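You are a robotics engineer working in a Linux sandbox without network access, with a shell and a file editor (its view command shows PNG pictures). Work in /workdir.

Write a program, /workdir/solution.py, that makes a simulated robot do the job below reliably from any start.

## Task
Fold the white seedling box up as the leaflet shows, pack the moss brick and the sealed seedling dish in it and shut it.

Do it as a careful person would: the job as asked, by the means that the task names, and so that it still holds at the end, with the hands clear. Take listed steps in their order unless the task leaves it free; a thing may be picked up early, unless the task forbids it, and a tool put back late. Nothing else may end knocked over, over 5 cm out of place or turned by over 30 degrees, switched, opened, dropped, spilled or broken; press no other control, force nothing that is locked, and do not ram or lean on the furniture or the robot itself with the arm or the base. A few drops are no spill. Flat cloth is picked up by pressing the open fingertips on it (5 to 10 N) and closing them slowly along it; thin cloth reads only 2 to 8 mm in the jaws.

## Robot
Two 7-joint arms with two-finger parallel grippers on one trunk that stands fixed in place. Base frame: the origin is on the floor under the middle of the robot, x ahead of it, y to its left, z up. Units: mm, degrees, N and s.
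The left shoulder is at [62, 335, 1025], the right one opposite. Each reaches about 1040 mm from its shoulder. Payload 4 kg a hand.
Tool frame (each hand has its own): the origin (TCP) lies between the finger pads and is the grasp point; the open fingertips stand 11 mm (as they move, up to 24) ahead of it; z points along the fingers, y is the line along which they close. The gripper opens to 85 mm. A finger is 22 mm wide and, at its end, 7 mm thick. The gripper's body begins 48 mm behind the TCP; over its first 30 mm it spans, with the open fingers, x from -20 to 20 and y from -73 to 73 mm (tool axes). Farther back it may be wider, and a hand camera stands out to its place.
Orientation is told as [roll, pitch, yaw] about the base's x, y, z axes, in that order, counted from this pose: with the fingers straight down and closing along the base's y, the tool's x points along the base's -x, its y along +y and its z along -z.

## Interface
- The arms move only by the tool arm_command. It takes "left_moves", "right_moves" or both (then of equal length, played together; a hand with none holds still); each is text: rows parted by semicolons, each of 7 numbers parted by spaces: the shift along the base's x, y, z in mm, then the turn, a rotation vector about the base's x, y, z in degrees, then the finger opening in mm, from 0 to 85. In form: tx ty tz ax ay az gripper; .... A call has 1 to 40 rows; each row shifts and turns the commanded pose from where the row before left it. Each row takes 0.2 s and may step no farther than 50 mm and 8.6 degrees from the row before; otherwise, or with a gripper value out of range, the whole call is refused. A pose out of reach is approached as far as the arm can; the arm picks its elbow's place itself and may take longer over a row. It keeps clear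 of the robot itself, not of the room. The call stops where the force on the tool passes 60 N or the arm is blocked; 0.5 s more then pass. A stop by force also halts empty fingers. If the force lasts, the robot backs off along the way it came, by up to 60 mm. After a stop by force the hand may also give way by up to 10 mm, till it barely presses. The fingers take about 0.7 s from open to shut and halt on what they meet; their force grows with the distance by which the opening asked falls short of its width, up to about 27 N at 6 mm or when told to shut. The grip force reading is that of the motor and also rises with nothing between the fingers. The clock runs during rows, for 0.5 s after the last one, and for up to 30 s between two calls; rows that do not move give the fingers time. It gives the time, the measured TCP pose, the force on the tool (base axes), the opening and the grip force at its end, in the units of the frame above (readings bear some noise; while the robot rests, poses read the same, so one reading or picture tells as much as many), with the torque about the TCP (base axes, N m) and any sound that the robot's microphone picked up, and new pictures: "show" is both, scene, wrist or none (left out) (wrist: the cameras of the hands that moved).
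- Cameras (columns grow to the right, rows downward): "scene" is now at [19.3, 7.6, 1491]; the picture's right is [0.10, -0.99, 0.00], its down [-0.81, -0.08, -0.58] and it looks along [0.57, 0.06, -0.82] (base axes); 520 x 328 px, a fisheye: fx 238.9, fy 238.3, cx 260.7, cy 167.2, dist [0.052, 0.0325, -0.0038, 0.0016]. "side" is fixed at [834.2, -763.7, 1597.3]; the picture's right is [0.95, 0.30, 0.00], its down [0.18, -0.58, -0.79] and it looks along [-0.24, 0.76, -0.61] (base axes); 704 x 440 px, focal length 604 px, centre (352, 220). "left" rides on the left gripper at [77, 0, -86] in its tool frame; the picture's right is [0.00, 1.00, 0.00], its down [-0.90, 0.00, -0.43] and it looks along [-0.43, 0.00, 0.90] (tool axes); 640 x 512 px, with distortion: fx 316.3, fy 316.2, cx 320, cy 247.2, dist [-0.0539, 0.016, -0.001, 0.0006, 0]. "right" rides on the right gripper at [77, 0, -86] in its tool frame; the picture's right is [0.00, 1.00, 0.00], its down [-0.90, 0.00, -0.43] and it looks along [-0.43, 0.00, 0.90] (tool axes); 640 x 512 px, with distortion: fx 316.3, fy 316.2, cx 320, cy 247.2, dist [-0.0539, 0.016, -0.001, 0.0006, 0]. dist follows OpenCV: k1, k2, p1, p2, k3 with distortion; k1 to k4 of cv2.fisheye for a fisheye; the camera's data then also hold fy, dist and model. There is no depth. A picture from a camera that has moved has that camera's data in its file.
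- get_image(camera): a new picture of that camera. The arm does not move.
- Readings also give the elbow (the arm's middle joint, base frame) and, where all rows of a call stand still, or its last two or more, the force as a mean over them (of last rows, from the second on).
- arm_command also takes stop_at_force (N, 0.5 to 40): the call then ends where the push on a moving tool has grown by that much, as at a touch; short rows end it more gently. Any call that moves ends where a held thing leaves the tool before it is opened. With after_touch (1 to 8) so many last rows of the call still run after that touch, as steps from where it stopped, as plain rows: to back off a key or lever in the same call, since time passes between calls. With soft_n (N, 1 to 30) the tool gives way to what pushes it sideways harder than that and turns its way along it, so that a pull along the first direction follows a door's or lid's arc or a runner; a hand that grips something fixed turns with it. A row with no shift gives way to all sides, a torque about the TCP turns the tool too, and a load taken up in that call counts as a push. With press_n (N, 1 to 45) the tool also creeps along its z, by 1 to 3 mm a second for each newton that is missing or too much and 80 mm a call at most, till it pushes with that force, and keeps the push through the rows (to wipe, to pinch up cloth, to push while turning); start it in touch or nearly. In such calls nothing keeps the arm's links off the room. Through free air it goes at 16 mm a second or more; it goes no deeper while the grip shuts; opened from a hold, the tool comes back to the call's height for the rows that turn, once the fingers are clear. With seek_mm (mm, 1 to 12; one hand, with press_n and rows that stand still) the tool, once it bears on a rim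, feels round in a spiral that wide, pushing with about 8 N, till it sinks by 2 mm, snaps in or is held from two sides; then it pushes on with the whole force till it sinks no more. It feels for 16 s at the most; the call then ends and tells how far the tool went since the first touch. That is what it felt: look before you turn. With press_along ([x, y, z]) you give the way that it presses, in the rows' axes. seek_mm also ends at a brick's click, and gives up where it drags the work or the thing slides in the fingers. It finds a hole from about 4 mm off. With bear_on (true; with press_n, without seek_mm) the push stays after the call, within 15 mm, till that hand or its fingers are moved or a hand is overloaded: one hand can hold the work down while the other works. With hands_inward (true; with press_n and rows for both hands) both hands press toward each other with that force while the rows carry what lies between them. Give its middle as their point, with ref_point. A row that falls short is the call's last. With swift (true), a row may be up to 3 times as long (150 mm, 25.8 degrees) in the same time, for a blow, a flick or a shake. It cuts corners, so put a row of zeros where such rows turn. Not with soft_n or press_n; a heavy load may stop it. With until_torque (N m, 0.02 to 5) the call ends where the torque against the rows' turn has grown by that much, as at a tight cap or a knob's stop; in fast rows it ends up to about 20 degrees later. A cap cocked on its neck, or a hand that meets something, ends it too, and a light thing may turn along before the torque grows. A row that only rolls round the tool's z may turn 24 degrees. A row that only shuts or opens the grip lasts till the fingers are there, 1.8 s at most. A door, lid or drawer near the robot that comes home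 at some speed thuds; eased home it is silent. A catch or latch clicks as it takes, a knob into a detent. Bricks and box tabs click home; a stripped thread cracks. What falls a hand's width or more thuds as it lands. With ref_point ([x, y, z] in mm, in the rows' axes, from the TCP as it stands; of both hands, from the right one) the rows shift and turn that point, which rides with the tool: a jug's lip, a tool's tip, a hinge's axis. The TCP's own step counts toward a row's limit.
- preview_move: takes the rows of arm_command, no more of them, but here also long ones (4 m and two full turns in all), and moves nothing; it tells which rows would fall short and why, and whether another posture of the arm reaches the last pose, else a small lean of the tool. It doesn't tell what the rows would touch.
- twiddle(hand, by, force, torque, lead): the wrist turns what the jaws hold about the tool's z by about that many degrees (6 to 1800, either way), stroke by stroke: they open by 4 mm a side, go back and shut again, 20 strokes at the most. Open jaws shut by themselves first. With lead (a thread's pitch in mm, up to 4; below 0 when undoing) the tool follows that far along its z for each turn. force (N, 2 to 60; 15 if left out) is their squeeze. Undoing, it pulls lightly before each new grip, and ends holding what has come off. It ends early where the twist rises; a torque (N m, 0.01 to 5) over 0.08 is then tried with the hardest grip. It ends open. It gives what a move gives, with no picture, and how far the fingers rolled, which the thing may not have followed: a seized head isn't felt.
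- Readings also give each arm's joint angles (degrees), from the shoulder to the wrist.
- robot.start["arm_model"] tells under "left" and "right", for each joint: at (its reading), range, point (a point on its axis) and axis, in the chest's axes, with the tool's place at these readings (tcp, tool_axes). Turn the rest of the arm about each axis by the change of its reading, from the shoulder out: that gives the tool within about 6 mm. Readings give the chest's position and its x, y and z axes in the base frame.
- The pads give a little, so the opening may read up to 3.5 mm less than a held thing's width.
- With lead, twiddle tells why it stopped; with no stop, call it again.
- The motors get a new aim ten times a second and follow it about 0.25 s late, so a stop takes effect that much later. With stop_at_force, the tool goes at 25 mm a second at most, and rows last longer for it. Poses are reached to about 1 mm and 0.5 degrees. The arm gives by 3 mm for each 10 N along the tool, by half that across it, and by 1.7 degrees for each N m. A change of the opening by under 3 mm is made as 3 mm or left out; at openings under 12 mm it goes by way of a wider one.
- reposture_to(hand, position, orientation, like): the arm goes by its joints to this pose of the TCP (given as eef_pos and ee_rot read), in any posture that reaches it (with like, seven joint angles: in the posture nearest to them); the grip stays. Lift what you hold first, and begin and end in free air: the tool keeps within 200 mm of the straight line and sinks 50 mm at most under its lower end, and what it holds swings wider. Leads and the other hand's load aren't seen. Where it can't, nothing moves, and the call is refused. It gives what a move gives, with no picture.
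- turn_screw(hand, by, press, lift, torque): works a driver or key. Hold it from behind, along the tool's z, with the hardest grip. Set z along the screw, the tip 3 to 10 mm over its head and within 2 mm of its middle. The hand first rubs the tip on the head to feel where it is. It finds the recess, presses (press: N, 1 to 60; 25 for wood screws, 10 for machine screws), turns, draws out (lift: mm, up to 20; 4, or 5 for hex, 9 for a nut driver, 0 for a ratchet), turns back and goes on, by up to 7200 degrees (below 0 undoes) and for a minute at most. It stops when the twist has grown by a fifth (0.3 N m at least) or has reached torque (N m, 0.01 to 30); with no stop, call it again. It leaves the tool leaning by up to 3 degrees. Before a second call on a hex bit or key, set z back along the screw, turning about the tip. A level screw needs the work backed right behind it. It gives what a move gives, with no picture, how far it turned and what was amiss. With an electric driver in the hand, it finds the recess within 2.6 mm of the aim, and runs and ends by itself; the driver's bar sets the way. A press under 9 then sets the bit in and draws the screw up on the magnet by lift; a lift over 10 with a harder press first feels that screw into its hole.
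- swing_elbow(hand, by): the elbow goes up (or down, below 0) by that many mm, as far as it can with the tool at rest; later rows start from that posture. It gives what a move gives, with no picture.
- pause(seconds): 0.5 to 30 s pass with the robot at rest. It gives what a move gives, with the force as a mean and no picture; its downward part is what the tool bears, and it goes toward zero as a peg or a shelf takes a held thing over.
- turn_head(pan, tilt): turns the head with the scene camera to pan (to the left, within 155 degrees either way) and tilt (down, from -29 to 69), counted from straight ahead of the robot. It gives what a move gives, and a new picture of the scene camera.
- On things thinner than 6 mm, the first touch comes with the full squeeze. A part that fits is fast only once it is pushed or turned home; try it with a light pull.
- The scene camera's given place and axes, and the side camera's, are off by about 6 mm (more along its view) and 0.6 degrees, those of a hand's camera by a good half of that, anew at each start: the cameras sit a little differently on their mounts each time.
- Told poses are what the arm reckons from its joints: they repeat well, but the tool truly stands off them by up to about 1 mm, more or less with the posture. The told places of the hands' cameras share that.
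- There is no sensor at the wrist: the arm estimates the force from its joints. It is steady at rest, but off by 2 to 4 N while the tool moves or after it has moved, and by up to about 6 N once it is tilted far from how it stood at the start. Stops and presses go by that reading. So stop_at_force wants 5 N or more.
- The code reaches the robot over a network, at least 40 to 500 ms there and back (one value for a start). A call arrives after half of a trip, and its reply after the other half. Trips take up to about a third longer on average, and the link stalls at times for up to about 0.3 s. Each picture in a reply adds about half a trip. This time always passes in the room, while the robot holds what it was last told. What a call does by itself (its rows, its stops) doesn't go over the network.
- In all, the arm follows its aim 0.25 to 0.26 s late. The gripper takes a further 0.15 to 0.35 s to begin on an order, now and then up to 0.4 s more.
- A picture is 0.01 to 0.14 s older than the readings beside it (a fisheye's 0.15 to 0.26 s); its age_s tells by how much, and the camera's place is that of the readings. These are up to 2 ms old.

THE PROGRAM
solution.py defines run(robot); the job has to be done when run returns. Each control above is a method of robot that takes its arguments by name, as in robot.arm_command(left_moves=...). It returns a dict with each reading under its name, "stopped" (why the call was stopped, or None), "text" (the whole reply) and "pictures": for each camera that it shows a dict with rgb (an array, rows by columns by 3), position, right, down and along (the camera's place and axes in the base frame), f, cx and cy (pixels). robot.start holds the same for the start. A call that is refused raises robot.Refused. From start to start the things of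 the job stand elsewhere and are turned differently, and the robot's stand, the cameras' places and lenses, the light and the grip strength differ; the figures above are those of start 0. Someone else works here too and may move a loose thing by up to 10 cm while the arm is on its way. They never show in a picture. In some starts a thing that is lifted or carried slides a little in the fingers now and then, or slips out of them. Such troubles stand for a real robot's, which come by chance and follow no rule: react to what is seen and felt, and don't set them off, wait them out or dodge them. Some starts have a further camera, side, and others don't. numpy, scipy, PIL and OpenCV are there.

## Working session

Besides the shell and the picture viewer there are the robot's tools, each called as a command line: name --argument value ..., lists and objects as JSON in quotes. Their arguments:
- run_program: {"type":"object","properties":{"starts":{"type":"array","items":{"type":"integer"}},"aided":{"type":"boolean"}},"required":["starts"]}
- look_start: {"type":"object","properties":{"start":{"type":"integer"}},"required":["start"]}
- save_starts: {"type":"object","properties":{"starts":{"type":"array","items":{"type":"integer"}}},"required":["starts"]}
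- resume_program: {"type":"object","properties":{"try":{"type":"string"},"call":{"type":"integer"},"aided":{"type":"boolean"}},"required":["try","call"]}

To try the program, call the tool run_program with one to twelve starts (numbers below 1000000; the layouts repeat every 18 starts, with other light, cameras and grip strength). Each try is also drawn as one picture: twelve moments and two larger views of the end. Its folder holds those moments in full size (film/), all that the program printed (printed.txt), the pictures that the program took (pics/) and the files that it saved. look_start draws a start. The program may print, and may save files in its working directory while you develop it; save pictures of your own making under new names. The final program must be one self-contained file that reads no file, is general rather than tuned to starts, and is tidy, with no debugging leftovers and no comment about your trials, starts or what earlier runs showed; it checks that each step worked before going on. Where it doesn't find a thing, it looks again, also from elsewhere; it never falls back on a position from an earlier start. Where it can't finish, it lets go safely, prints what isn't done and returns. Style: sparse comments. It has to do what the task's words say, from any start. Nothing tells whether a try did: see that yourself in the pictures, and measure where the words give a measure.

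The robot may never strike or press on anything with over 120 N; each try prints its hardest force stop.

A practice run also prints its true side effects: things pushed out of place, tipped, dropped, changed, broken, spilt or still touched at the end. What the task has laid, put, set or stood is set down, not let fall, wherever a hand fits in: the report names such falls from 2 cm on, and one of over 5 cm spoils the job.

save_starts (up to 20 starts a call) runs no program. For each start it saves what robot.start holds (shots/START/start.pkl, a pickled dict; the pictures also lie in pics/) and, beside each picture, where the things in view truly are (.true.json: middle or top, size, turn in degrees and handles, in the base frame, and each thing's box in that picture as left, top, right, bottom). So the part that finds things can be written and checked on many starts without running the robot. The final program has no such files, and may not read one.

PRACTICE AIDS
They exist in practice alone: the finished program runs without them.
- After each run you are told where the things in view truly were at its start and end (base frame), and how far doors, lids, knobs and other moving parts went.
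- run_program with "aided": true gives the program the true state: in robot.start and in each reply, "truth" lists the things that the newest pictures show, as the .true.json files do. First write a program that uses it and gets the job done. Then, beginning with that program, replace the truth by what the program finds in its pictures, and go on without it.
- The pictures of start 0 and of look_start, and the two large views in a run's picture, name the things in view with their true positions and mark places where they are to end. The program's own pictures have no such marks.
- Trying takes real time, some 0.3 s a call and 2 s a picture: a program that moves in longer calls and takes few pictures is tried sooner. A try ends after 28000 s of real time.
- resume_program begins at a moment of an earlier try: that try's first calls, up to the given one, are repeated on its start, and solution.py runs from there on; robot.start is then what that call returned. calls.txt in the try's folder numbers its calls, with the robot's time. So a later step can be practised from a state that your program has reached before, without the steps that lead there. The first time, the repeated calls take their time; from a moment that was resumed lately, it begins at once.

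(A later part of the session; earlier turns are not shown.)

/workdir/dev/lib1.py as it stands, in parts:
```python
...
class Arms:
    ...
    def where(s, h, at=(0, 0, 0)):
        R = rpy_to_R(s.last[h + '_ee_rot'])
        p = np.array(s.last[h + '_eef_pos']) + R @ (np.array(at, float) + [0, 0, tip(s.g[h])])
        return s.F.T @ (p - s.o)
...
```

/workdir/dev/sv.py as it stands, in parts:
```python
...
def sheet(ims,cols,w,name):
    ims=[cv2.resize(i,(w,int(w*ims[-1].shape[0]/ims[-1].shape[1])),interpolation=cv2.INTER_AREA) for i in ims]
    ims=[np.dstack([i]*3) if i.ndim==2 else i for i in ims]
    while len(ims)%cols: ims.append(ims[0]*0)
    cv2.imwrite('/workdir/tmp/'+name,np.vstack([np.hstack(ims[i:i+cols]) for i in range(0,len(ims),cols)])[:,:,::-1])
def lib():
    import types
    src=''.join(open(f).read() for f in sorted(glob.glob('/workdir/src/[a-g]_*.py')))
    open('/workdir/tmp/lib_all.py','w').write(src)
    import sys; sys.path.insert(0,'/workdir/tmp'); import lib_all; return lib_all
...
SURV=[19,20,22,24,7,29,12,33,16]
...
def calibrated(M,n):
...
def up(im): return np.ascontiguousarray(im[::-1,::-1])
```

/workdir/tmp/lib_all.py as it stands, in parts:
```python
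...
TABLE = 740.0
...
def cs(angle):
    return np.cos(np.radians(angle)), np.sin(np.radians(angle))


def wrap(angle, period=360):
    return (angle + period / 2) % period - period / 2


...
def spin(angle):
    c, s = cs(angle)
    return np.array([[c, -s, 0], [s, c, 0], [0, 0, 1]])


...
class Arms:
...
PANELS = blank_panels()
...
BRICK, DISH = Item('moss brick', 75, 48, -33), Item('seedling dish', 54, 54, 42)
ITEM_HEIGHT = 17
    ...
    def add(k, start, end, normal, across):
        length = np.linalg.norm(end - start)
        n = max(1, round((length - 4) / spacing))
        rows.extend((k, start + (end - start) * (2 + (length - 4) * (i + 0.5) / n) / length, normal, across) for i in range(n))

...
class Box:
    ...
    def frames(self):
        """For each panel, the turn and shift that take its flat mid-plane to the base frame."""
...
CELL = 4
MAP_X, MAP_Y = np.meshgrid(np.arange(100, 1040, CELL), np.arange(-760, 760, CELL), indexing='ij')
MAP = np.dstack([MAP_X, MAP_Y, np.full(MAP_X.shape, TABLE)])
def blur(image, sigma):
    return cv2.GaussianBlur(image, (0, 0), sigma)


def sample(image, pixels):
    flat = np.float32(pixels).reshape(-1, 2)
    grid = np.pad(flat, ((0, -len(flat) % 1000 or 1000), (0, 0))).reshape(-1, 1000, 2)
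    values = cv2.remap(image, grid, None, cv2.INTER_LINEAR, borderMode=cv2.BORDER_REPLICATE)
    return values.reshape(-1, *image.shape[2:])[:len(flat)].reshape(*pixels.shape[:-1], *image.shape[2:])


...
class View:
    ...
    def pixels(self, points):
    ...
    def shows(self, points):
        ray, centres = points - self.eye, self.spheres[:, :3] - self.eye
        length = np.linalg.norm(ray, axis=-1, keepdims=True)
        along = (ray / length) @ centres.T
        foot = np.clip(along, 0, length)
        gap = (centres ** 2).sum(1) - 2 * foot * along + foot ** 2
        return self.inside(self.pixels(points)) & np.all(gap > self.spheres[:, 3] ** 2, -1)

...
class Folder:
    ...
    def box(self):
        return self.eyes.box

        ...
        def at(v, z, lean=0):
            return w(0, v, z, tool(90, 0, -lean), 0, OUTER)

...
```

View /workdir/tmp/a.png

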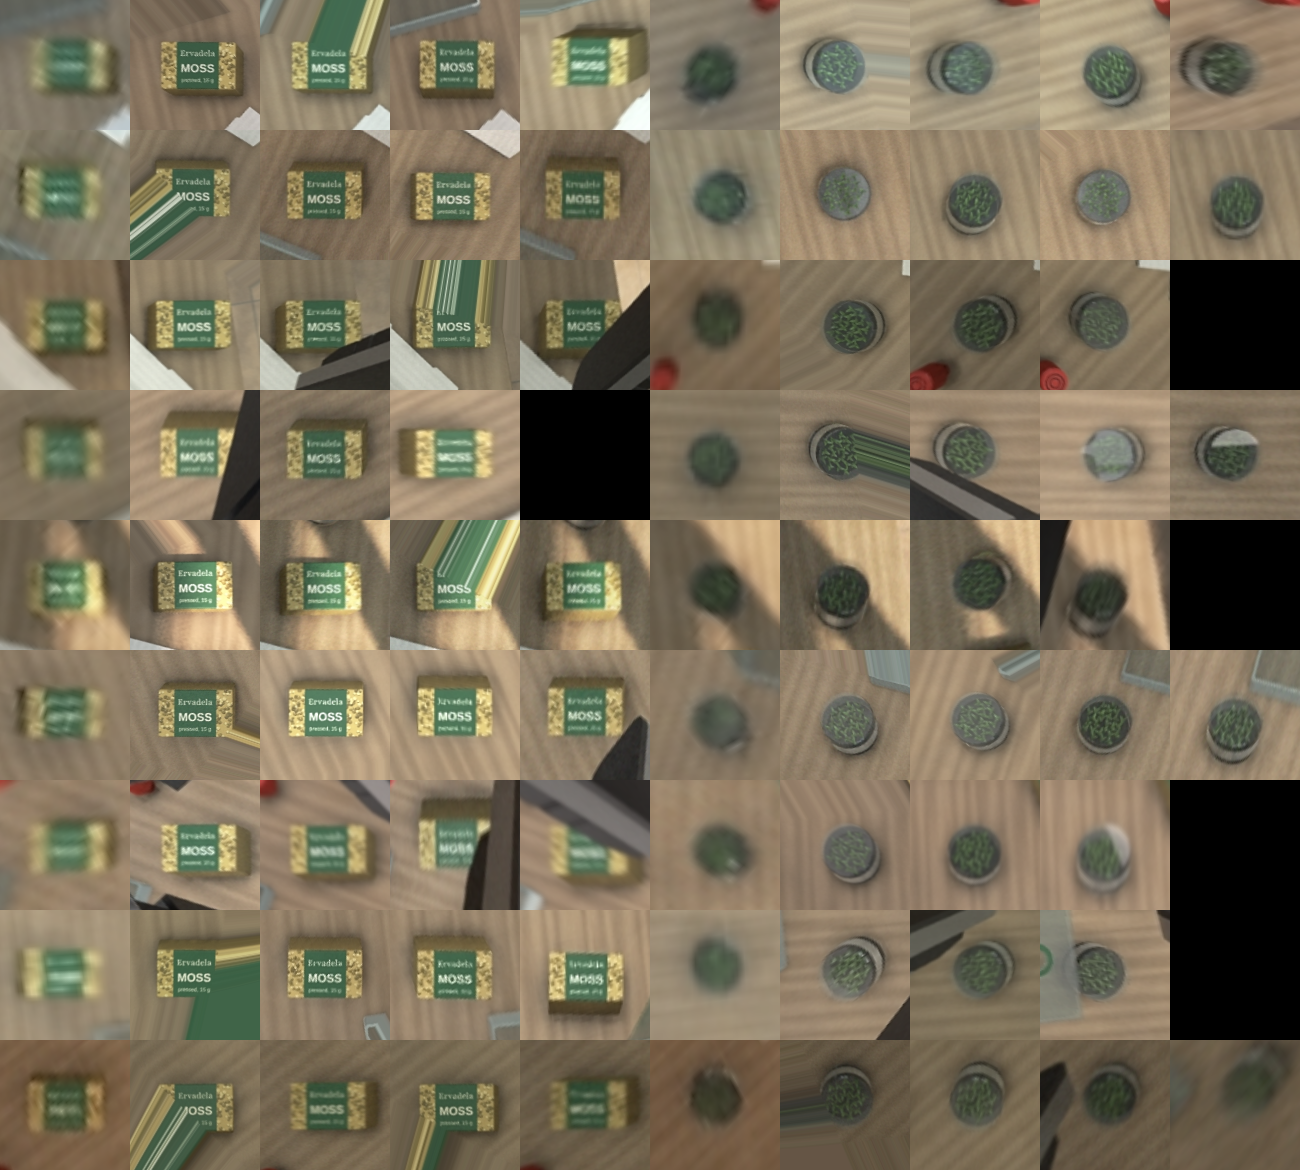

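```bash
cd /workdir && cat > src/d_witems.py <<'E'


# ---------------------------------------------------------------- the table and what is on it

def item_contrasts(item, mean, u, v):
    """How far each part of the item's top differs, as it should, from its neighbour. 1 is clearly."""
    if item is BRICK:
        band = mean((np.abs(u) < 22) & (np.abs(v) < 24))
        for s in (-1, 1):
            beside = mean((np.abs(u) < 22) & (np.abs(s * v - 29) < 5))
            end = mean((np.abs(s * u - 30) < 7.5) & (np.abs(v) < 24))
            around = mean((np.abs(s * u - 36) < 13) & (np.abs(v) < 35) & ((s * u > 37.5) | (np.abs(v) > 24)))
            yield from ((band - beside) @ [3, 0, 0], (band - end) @ [3, 0, 0], (end - around) @ [0, 4, 1])
    else:
        r, sector = np.hypot(u, v), (np.degrees(np.arctan2(v, u)) // 45) % 8
        for k in range(8):
            change = mean((sector == k) & (r > 13) & (r < 25)) - mean((sector == k) & (r > 26) & (r < 36))
            yield change @ [5, 1.5, 0] + np.abs(change[..., 2])


def search_item(view, item, centre, reach, cell, yaws=range(0, 180, 10), floor=0, avoid=None):
    """Place, yaw and least contrast of what looks most like the item within `reach` of `centre`."""
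    line = np.arange(-(reach + 56) // cell, (reach + 56) // cell + 1) * cell
    height = TABLE + floor + ITEM_HEIGHT - (0 if item is BRICK else 3)
    grid = np.dstack([*np.meshgrid(centre[0] + line, centre[1] + line, indexing='ij'), np.full((len(line),) * 2, height)])
    shown = np.float32(view.shows(grid))[..., None]
    tint = np.log(sample(view.rgb, view.pixels(grid)) + 8) @ np.float32([[-1, 0, 0.3], [1, 1, 0.5], [0, -1, 0.2]])
    layers = np.dstack([tint * shown, shown])

    def mean(mask):
        sums = cv2.filter2D(layers, -1, np.float32(mask / mask.sum()), borderType=cv2.BORDER_CONSTANT)
        return np.where(sums[..., 3:] > 0.5, sums[..., :3] / np.maximum(sums[..., 3:], 0.5), np.nan)

    away = np.linalg.norm(grid[..., :2] - centre[:2], axis=2)
    allowed = away <= reach
    if avoid is not None:
        allowed &= np.linalg.norm(grid[..., :2] - avoid[:2], axis=2) > 35
    x, y = np.meshgrid(*[np.arange(-56, 57, cell)] * 2, indexing='ij')
    best = (-np.inf, 0, 0, 0, 0)
    for yaw in yaws if item is BRICK else [0]:
        c, s = cs(yaw)
        contrasts = np.nan_to_num(np.tanh(np.array(list(item_contrasts(item, mean, c * x + s * y, c * y - s * x))) / 1.5) * 1.5)
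        least = contrasts.min(0)
        merit = np.where(allowed, contrasts.mean(0) + 0.5 * least - away / 2000, -np.inf)
        i = np.unravel_index(merit.argmax(), merit.shape)
        best = max(best, (merit[i], *grid[i][:2], yaw, least[i]))
    return np.array(best[1:4]), best[4]
E
cat > tmp/it.py <<'E'
import sys,time; sys.path.insert(0,'/workdir/dev')
from sv import *
M=lib()
for n in SURV:
    V,b=calibrated(M,n); T=V[-1].picture['things']; t0=time.time(); out=f'{n} '
    bk=None
    for it,k in ((M.BRICK,'moss brick'),(M.DISH,'sealed seedling dish')):
        c=np.r_[T[k]['centre'][:2],T[k]['yaw'] if it is M.BRICK else 0]
        p,l=M.search_item(V[0],it,b.place,520,4,avoid=bk)
        e=p-c; out+='| head %.0f %.0f %.0f (%.2f) '%(e[0],e[1],M.wrap(e[2],180),l)
        if it is M.DISH:
            import copy
        for v in V[3:]:
            if v.shows(np.r_[c[:2],757]+np.array([[40,0,0],[-40,0,0],[0,40,0],[0,-40,0]])).all():
                p2,l=M.search_item(v,it,c+[20,-30,0],110,2,avoid=bk); e=p2-c
                out+='w %.0f %.0f %.0f (%.2f) '%(e[0],e[1],M.wrap(e[2],180),l)
        bk=p
    print(out,'%.1fs'%(time.time()-t0))
E
python3 tmp/it.py
```

```text
19 | head -1 -3 1 (0.44) w -2 -2 1 (0.84) w -2 -2 1 (0.81) | head -5 -0 0 (0.79) w -4 4 0 (0.70)  6.3s
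20 | head -3 2 -2 (0.55) w 0 0 -2 (0.83) w -2 0 -2 (0.75) | head -2 1 0 (0.93) w 0 -2 0 (0.71) w 0 4 0 (0.85) w 0 2 0 (0.89)  6.2s
22 | head -1 0 4 (0.59) w 2 0 4 (0.76) w 2 0 4 (0.80) | head -3 0 0 (0.79) w 2 2 0 (0.77) w 2 2 0 (0.77)  6.3s
24 | head -1 -0 -2 (0.47) w -2 0 -2 (0.79) | head -4 2 0 (0.84) w -2 2 0 (0.55)  5.0s
7 | head -0 -0 3 (0.54) w 2 2 3 (0.70) w 2 2 3 (0.70) w 2 0 3 (0.77) | head -2 1 0 (0.93) w 0 2 0 (0.80)  7.2s
29 | head 1 -0 2 (0.47) w 0 4 2 (0.85) w -2 4 2 (0.79) | head 148 -151 0 (0.56) w 2 2 0 (0.57) w -4 2 0 (0.94) w -6 0 0 (0.49)  6.1s
12 | head -3 2 6 (0.46) w -2 4 -4 (0.77) w 0 6 -4 (0.76) | head -5 -0 0 (0.72) w -2 4 0 (0.99)  6.3s
33 | head -1 2 8 (0.49) w 0 2 -2 (0.83) w 0 2 -2 (0.75) | head -5 2 0 (0.78) w 0 2 0 (0.60)  6.2s
16 | head -1 3 1 (0.53) w 2 4 1 (0.60) w 2 2 1 (0.69) | head -41 -237 0 (0.72) w -2 2 0 (0.53)  5.7s
```

```bash
cd /workdir && python3 - <<'E'
s=open('src/d_witems.py').read()
i=s.index("def search_item(")
s=s[:i]+'''def item_merits(view, item, grid, cell, yaws):
    """Mean and least contrast for each yaw and cell; nan where the view does not show it."""
    shown = np.float32(view.shows(grid))[..., None]
    tint = np.log(sample(view.rgb, view.pixels(grid)) + 8) @ np.float32([[-1, 0, 0.3], [1, 1, 0.5], [0, -1, 0.2]])
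    layers = np.dstack([tint * shown, shown])
    x, y = np.meshgrid(*[np.arange(-56, 57, cell)] * 2, indexing='ij')

    def mean(mask):
        sums = cv2.filter2D(layers, -1, np.float32(mask / mask.sum()), borderType=cv2.BORDER_CONSTANT)
        return np.where(sums[..., 3:] > 0.6, sums[..., :3] / np.maximum(sums[..., 3:], 0.6), np.nan)

    contrasts = np.array([list(item_contrasts(item, mean, c * x + s * y, c * y - s * x)) for c, s in map(cs, yaws)])
    contrasts = 1.5 * np.tanh(contrasts / 1.5)
    return contrasts.mean(1), contrasts.min(1)


def search_item(views, item, centre, reach, cell, yaws=range(0, 180, 12), floor=0, avoid=()):
    """Place, yaw and least contrast of what looks most like the item within `reach` of `centre`."""
    yaws = yaws if item is BRICK else [0]
    line = np.arange(-((reach + 56) // cell), (reach + 56) // cell + 1) * cell
    height = TABLE + floor + ITEM_HEIGHT - (0 if item is BRICK else 3)
    grid = np.dstack([*np.meshgrid(centre[0] + line, centre[1] + line, indexing='ij'), np.full((len(line),) * 2, height)])
    merits = np.array([item_merits(view, item, grid, cell, yaws) for view in views])
    mean, least = np.nansum(merits, 0) / np.maximum(np.isfinite(merits).sum(0), 1)
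    away = np.linalg.norm(grid[..., :2] - centre[:2], axis=2)
    merit = np.where(away <= reach, mean + 0.5 * least - away / 2000, -np.inf)
    for spot in avoid:
        merit[:, np.linalg.norm(grid[..., :2] - spot[:2], axis=2) < 35] = -np.inf
    k, i, j = np.unravel_index(merit.argmax(), merit.shape)
    return np.array([*grid[i, j, :2], yaws[k]]), least[k, i, j]


def to_cells(xy):
    return (xy - MAP[0, 0, :2]) / CELL


def footprint(box):
    mask = np.zeros(MAP_X.shape, np.uint8)
    for panel, R, t in zip(PANELS.values(), *box.frames()):
        corners = np.array(panel.corners) @ R[:2, :2].T + t[:2]
        cv2.fillConvexPoly(mask, np.int32(to_cells(corners)[:, ::-1].round()), 1)
    return mask > 0


def best_run(values):
    """Start and end of the stretch with the greatest sum."""
    total = np.r_[0, np.cumsum(values)]
    end = (total - np.minimum.accumulate(total)).argmax()
    return total[:end + 1].argmin(), end


class Bench:
    """The table's edges and what stands on it. Its bare top is where views from different places agree."""

    def __init__(self, views, box):
        shown = np.float32([view.shows(MAP) for view in views])
        logs = np.array([np.log(sample(blur(view.rgb, 1), view.pixels(MAP)) + 10) for view in views])
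        agreement = self.agreement(logs.mean(3), shown)
        card = ndimage.binary_dilation(footprint(box), iterations=2)
        self.normals, self.offsets = self.rectangle(np.where(card, 0, agreement - 0.35))
        outside = MAP[..., :2] @ self.normals.T - self.offsets
        bare = (agreement > 0.6) & (outside.max(2) < 0) & ~card
        tints = np.diff(logs, axis=3)
        odd = [np.linalg.norm(tint - np.median(tint[bare & (seen > 0)], 0), axis=2) > 0.13 for tint, seen in zip(tints, shown)]
        odd = (odd * shown).sum(0) > 0.7 * shown.sum(0)
        thing = ndimage.binary_opening(((agreement < 0.25) | odd & (agreement < 0.7)) & ~card, np.ones((3, 3)))
        air = (outside[..., self.normals[:, 0] < 0.3] > -12).any(2)
        beyond = (outside[..., self.normals[:, 0] >= 0.3] > 0).any(2)
        self.room = ndimage.distance_transform_edt(~(thing & ~air | beyond)).astype(np.float32) * CELL

    @staticmethod
    def agreement(greys, shown):
        slopes = np.array([np.dstack(np.gradient(blur(grey, 0.7) - blur(grey, 2))) for grey in greys])
        power = (slopes ** 2).sum(3)
        slopes *= (shown / np.sqrt(power + 0.3 * np.array([blur(p, 1.5) for p in power]) + 1e-8))[..., None]
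        own = (slopes ** 2).sum((0, 3))
        return blur((slopes.sum(0) ** 2).sum(2) - own, 1.5) / (blur(own * np.maximum(shown.sum(0) - 1, 0), 1.5) + 0.5)

    @staticmethod
    def rectangle(merit):
        best = (-np.inf,)
        for angle in range(90):
            axes = spin(angle)[:2, :2].T
            bins = np.round(MAP[..., :2] @ axes.T / CELL).astype(int).reshape(-1, 2)
            low = bins.min(0)
            turned_map = np.zeros(bins.max(0) - low + 1)
            np.add.at(turned_map, tuple((bins - low).T), merit.ravel())
            peak = np.unravel_index(blur(turned_map, 12).argmax(), turned_map.shape)
            across = (max(0, peak[1] - 20), peak[1] + 20)
            for _ in range(3):
                along = best_run(turned_map[:, slice(*across)].sum(1))
                across = best_run(turned_map[slice(*along)].sum(0))
            start, end = (np.array([along, across]).T + low - 0.5) * CELL
            total = turned_map[slice(*along), slice(*across)].sum()
            if total > best[0]:
                best = total, np.vstack([axes, -axes]), np.r_[end, -start]
        return best[1:]

    def inset(self, xy):
        """How far these points are inside the table's edges."""
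        return (self.offsets - xy @ self.normals.T).min(-1)

    def clearance(self, xy):
        """How far these points are from anything that stands on the table."""
        return sample(self.room, to_cells(xy)[..., ::-1])
'''
open('src/d_witems.py','w').write(s)
E
cat > tmp/o.py <<'E'
import sys,time; sys.path.insert(0,'/workdir/dev')
from sv import *
M=lib(); ims=[]
for n in SURV:
    V,b=calibrated(M,n); t0=time.time()
    B=M.Bench(V,b); t1=time.time(); T=V[-1].picture['things']
    bk,l=M.search_item(V[:1],M.BRICK,b.place,520,4); d,l2=M.search_item(V,M.DISH,b.place,520,4,avoid=[bk])
    print(n,'%.1f %.1f'%(t1-t0,time.time()-t1),B.normals[0],B.offsets,bk[:2]-T['moss brick']['centre'][:2],d[:2]-T['sealed seedling dish']['centre'][:2],'%.2f %.2f'%(l,l2))
    im=np.clip(M.sample(V[0].rgb,V[0].pixels(M.MAP))*1.1,0,255).astype(np.uint8)
    im=cv2.resize(im,None,fx=2,fy=2,interpolation=cv2.INTER_CUBIC)
    for m,c in ((B.inset(M.MAP[...,:2])>0,(0,0,255)),(B.room==0,(255,0,255))):
        cs_,_=cv2.findContours(cv2.resize(m.astype(np.uint8),None,fx=2,fy=2,interpolation=0),cv2.RETR_LIST,cv2.CHAIN_APPROX_NONE); cv2.drawContours(im,cs_,-1,c,1)
    ims.append(up(im)[40:,100:])
sheet(ims,3,560,'a.png')
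E
python3 tmp/o.py
```

```text
19 2.6 6.2 [0.69 0.72] [ 758. -118. -246.  718.] [-1.2  -3.27] [-5.2  -0.27] 0.45 0.72
20 2.5 6.2 [1.   0.02] [ 758.   26. -266.  574.] [-3.44  2.41] [-2.44  1.41] 0.54 0.67
22 2.5 6.2 [0.68 0.73] [ 646. -122. -158.  782.] [-0.82  0.21] [1.18 0.21] 0.57 0.69
24 2.5 6.1 [1.   0.03] [ 814.  242. -286.  374.] [-1.03 -0.48] [-0.03  1.52] 0.47 0.59
7 2.6 6.2 [0.72 0.69] [ 706.  -50. -214.  686.] [-0.19 -0.22] [-2.19  0.78] 0.53 0.85
29 2.5 6.2 [0.68 0.73] [ 806.   42. -294.  626.] [-2.89  3.92] [-3.89  0.92] 0.44 0.60
12 2.4 6.2 [0.73 0.68] [ 778.   30. -326.  494.] [-2.89  1.56] [-0.89 -0.44] 0.46 0.64
33 2.5 6.2 [1.   0.02] [ 818.  334. -322.  314.] [-0.53  1.87] [-4.53  1.87] 0.49 0.62
16 2.5 6.2 [1.   0.03] [ 710.  -26. -202.  674.] [-1.13  2.86] [ -45.13 -237.14] 0.52 0.69
```

View /workdir/tmp/a.png

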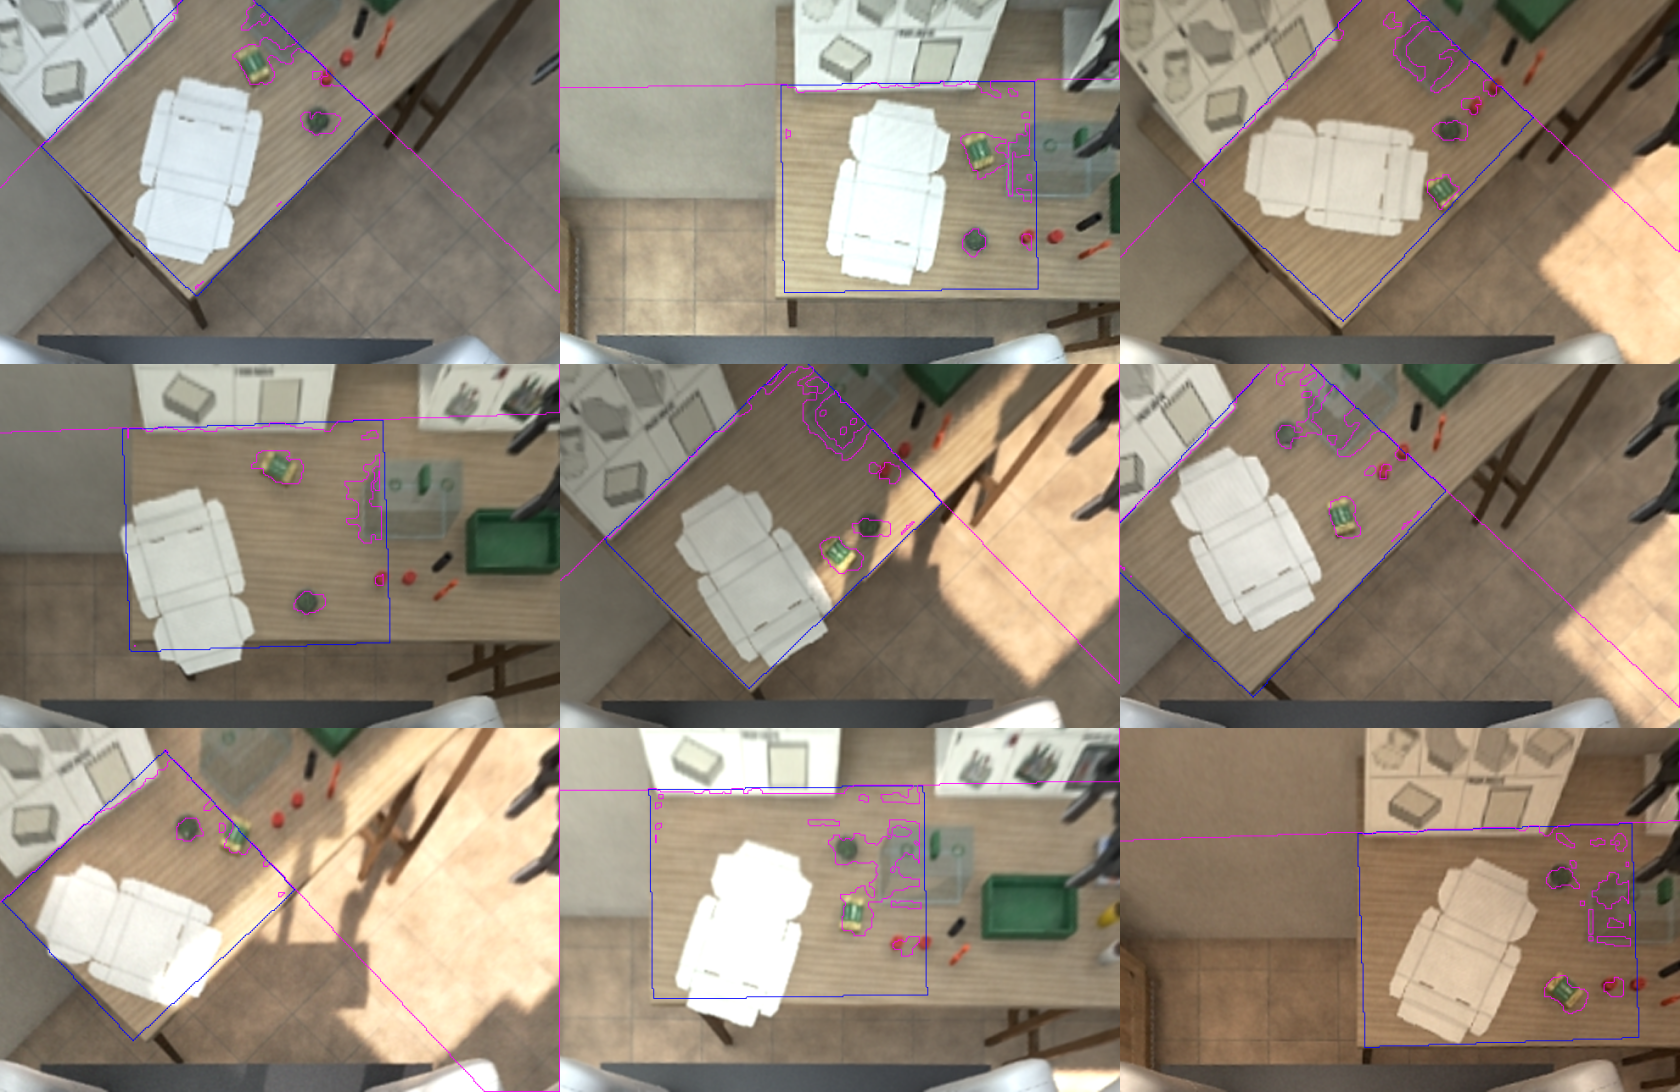

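```bash
cd /workdir && python3 - <<'E'
s=open('src/d_witems.py').read()
s=s.replace("mean, least = np.nansum(merits, 0) / np.maximum(np.isfinite(merits).sum(0), 1)","mean, least = np.nansum(merits, 0) / (np.isfinite(merits).sum(0) + 0.5 * (len(views) > 1) + 1e-6)")
i=s.index("        self.normals, self.offsets = self.rectangle"); j=s.index("    @staticmethod\n    def agreement")
s=s[:i]+'''        self.normals, self.offsets = self.rectangle(np.where(card, 0, agreement - 0.35))
        outside = MAP[..., :2] @ self.normals.T - self.offsets
        bands = [(np.abs(outside[..., k] - 60) < 40) & (np.delete(outside, k, 2).max(2) < 0) & ~card for k in range(4)]
        brinks = np.array([n[0] < 0.3 and np.sum(agreement[band] - 0.14) <= 0 for n, band in zip(self.normals, bands)])
        for k in np.flatnonzero(brinks):
            self.sharpen(k, logs, shown * ~card)
        outside = MAP[..., :2] @ self.normals.T - self.offsets
        bare = (agreement > 0.6) & (outside.max(2) < 0) & ~card
        tints = np.diff(logs, axis=3)
        odd = [np.linalg.norm(tint - np.median(tint[bare & (seen > 0)], 0), axis=2) > 0.12 for tint, seen in zip(tints, shown)]
        odd = ((odd * shown).sum(0) > 0.65 * shown.sum(0)) & (agreement < 0.7) & (outside.max(2) < -4)
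        raised = ndimage.binary_opening((agreement < 0.2) & (outside.max(2) < -20), np.ones((5, 5)))
        things = ndimage.binary_opening((odd | raised) & ~card, np.ones((3, 3)))
        self.room = np.float32(CELL * ndimage.distance_transform_edt(~things & (outside[..., ~brinks] < 0).all(2)))

    def sharpen(self, k, logs, shown):
        """Move one edge onto the line nearby at which all views change colour."""
        normal, along = self.normals[k], self.normals[(k + 1) % 4]
        ends = -self.offsets[(k + 3) % 4], self.offsets[(k + 1) % 4]
        centre = normal * self.offsets[k] + along * np.mean(ends)
        run = np.arange(ends[0], ends[1], CELL) - np.mean(ends)
        shifts, best = np.arange(-35, 36, 2), -np.inf
        for turn in np.arange(-4, 4.1, 0.5):
            n, t = spin(turn)[:2, :2] @ normal, spin(turn)[:2, :2] @ along
            cells = to_cells(centre + shifts[:, None, None] * n + run[:, None] * t)[..., ::-1]
            change = np.array([sample(log, cells + 0.7 * n[::-1]) - sample(log, cells - 0.7 * n[::-1]) for log in logs])
            weight = np.array([sample(seen, cells) for seen in shown])
            merit = (np.minimum(np.linalg.norm(change, axis=3), 0.25) * weight).sum((0, 2)) / (weight.sum((0, 2)) + 1)
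            if merit.max() > best:
                best, self.normals[k], self.offsets[k] = merit.max(), n, centre @ n + shifts[merit.argmax()]

'''+s[j:]
s=s.replace("normal, along = self.normals[k], self.normals[(k + 1) % 4]","normal, along = self.normals[k].copy(), self.normals[(k + 1) % 4]")
s=s.replace("for angle in range(90):","for angle in range(0, 90, 2):")
open('src/d_witems.py','w').write(s)
E
sed -i "s/B.normals\[0\],B.offsets,/M.heading(B.normals).round(1),B.offsets.round(),/; s/sheet(ims,3,560/sheet(ims,3,440/" tmp/o.py; python3 tmp/o.py
```

```text
19 2.0 5.9 [  46.   134.5 -135.5  -44. ] [ 758. -100. -260.  718.] [-1.2  -3.27] [-5.2  -0.27] 0.45 0.64
20 1.8 5.8 [  0.   89.5 180.  -90. ] [ 762.   54. -257.  554.] [-3.44  2.41] [-2.44  1.41] 0.54 0.62
22 1.8 5.8 [  46.  135. -135.  -44.] [ 654. -104. -157.  774.] [-0.82  0.21] [1.18 0.21] 0.57 0.61
24 1.9 6.2 [   2.    90.5 -180.   -88. ] [ 814.  243. -307.  374.] [-1.03 -0.48] [-0.03  1.52] 0.47 0.52
7 1.9 6.1 [  44.  135. -135.  -46.] [ 706.  -53. -207.  686.] [-0.19 -0.22] [-2.19  0.78] 0.53 0.73
29 2.0 6.2 [  48.  135. -135.  -42.] [ 802.   50. -308.  622.] [-2.89  3.92] [-3.89  0.92] 0.44 0.55
12 1.9 6.4 [  42.  135. -135.  -48.] [ 786.   -2. -306.  486.] [-2.89  1.56] [-0.89  3.56] 0.46 0.55
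33 2.0 6.5 [   2.   90. -180.  -88.] [ 822.  347. -306.  326.] [-0.53  1.87] [-0.53  1.87] 0.49 0.51
16 2.0 6.6 [   2.   90. -178.  -88.] [ 710.   -1. -202.  674.] [-1.13  2.86] [-1.13  2.86] 0.52 0.52
```

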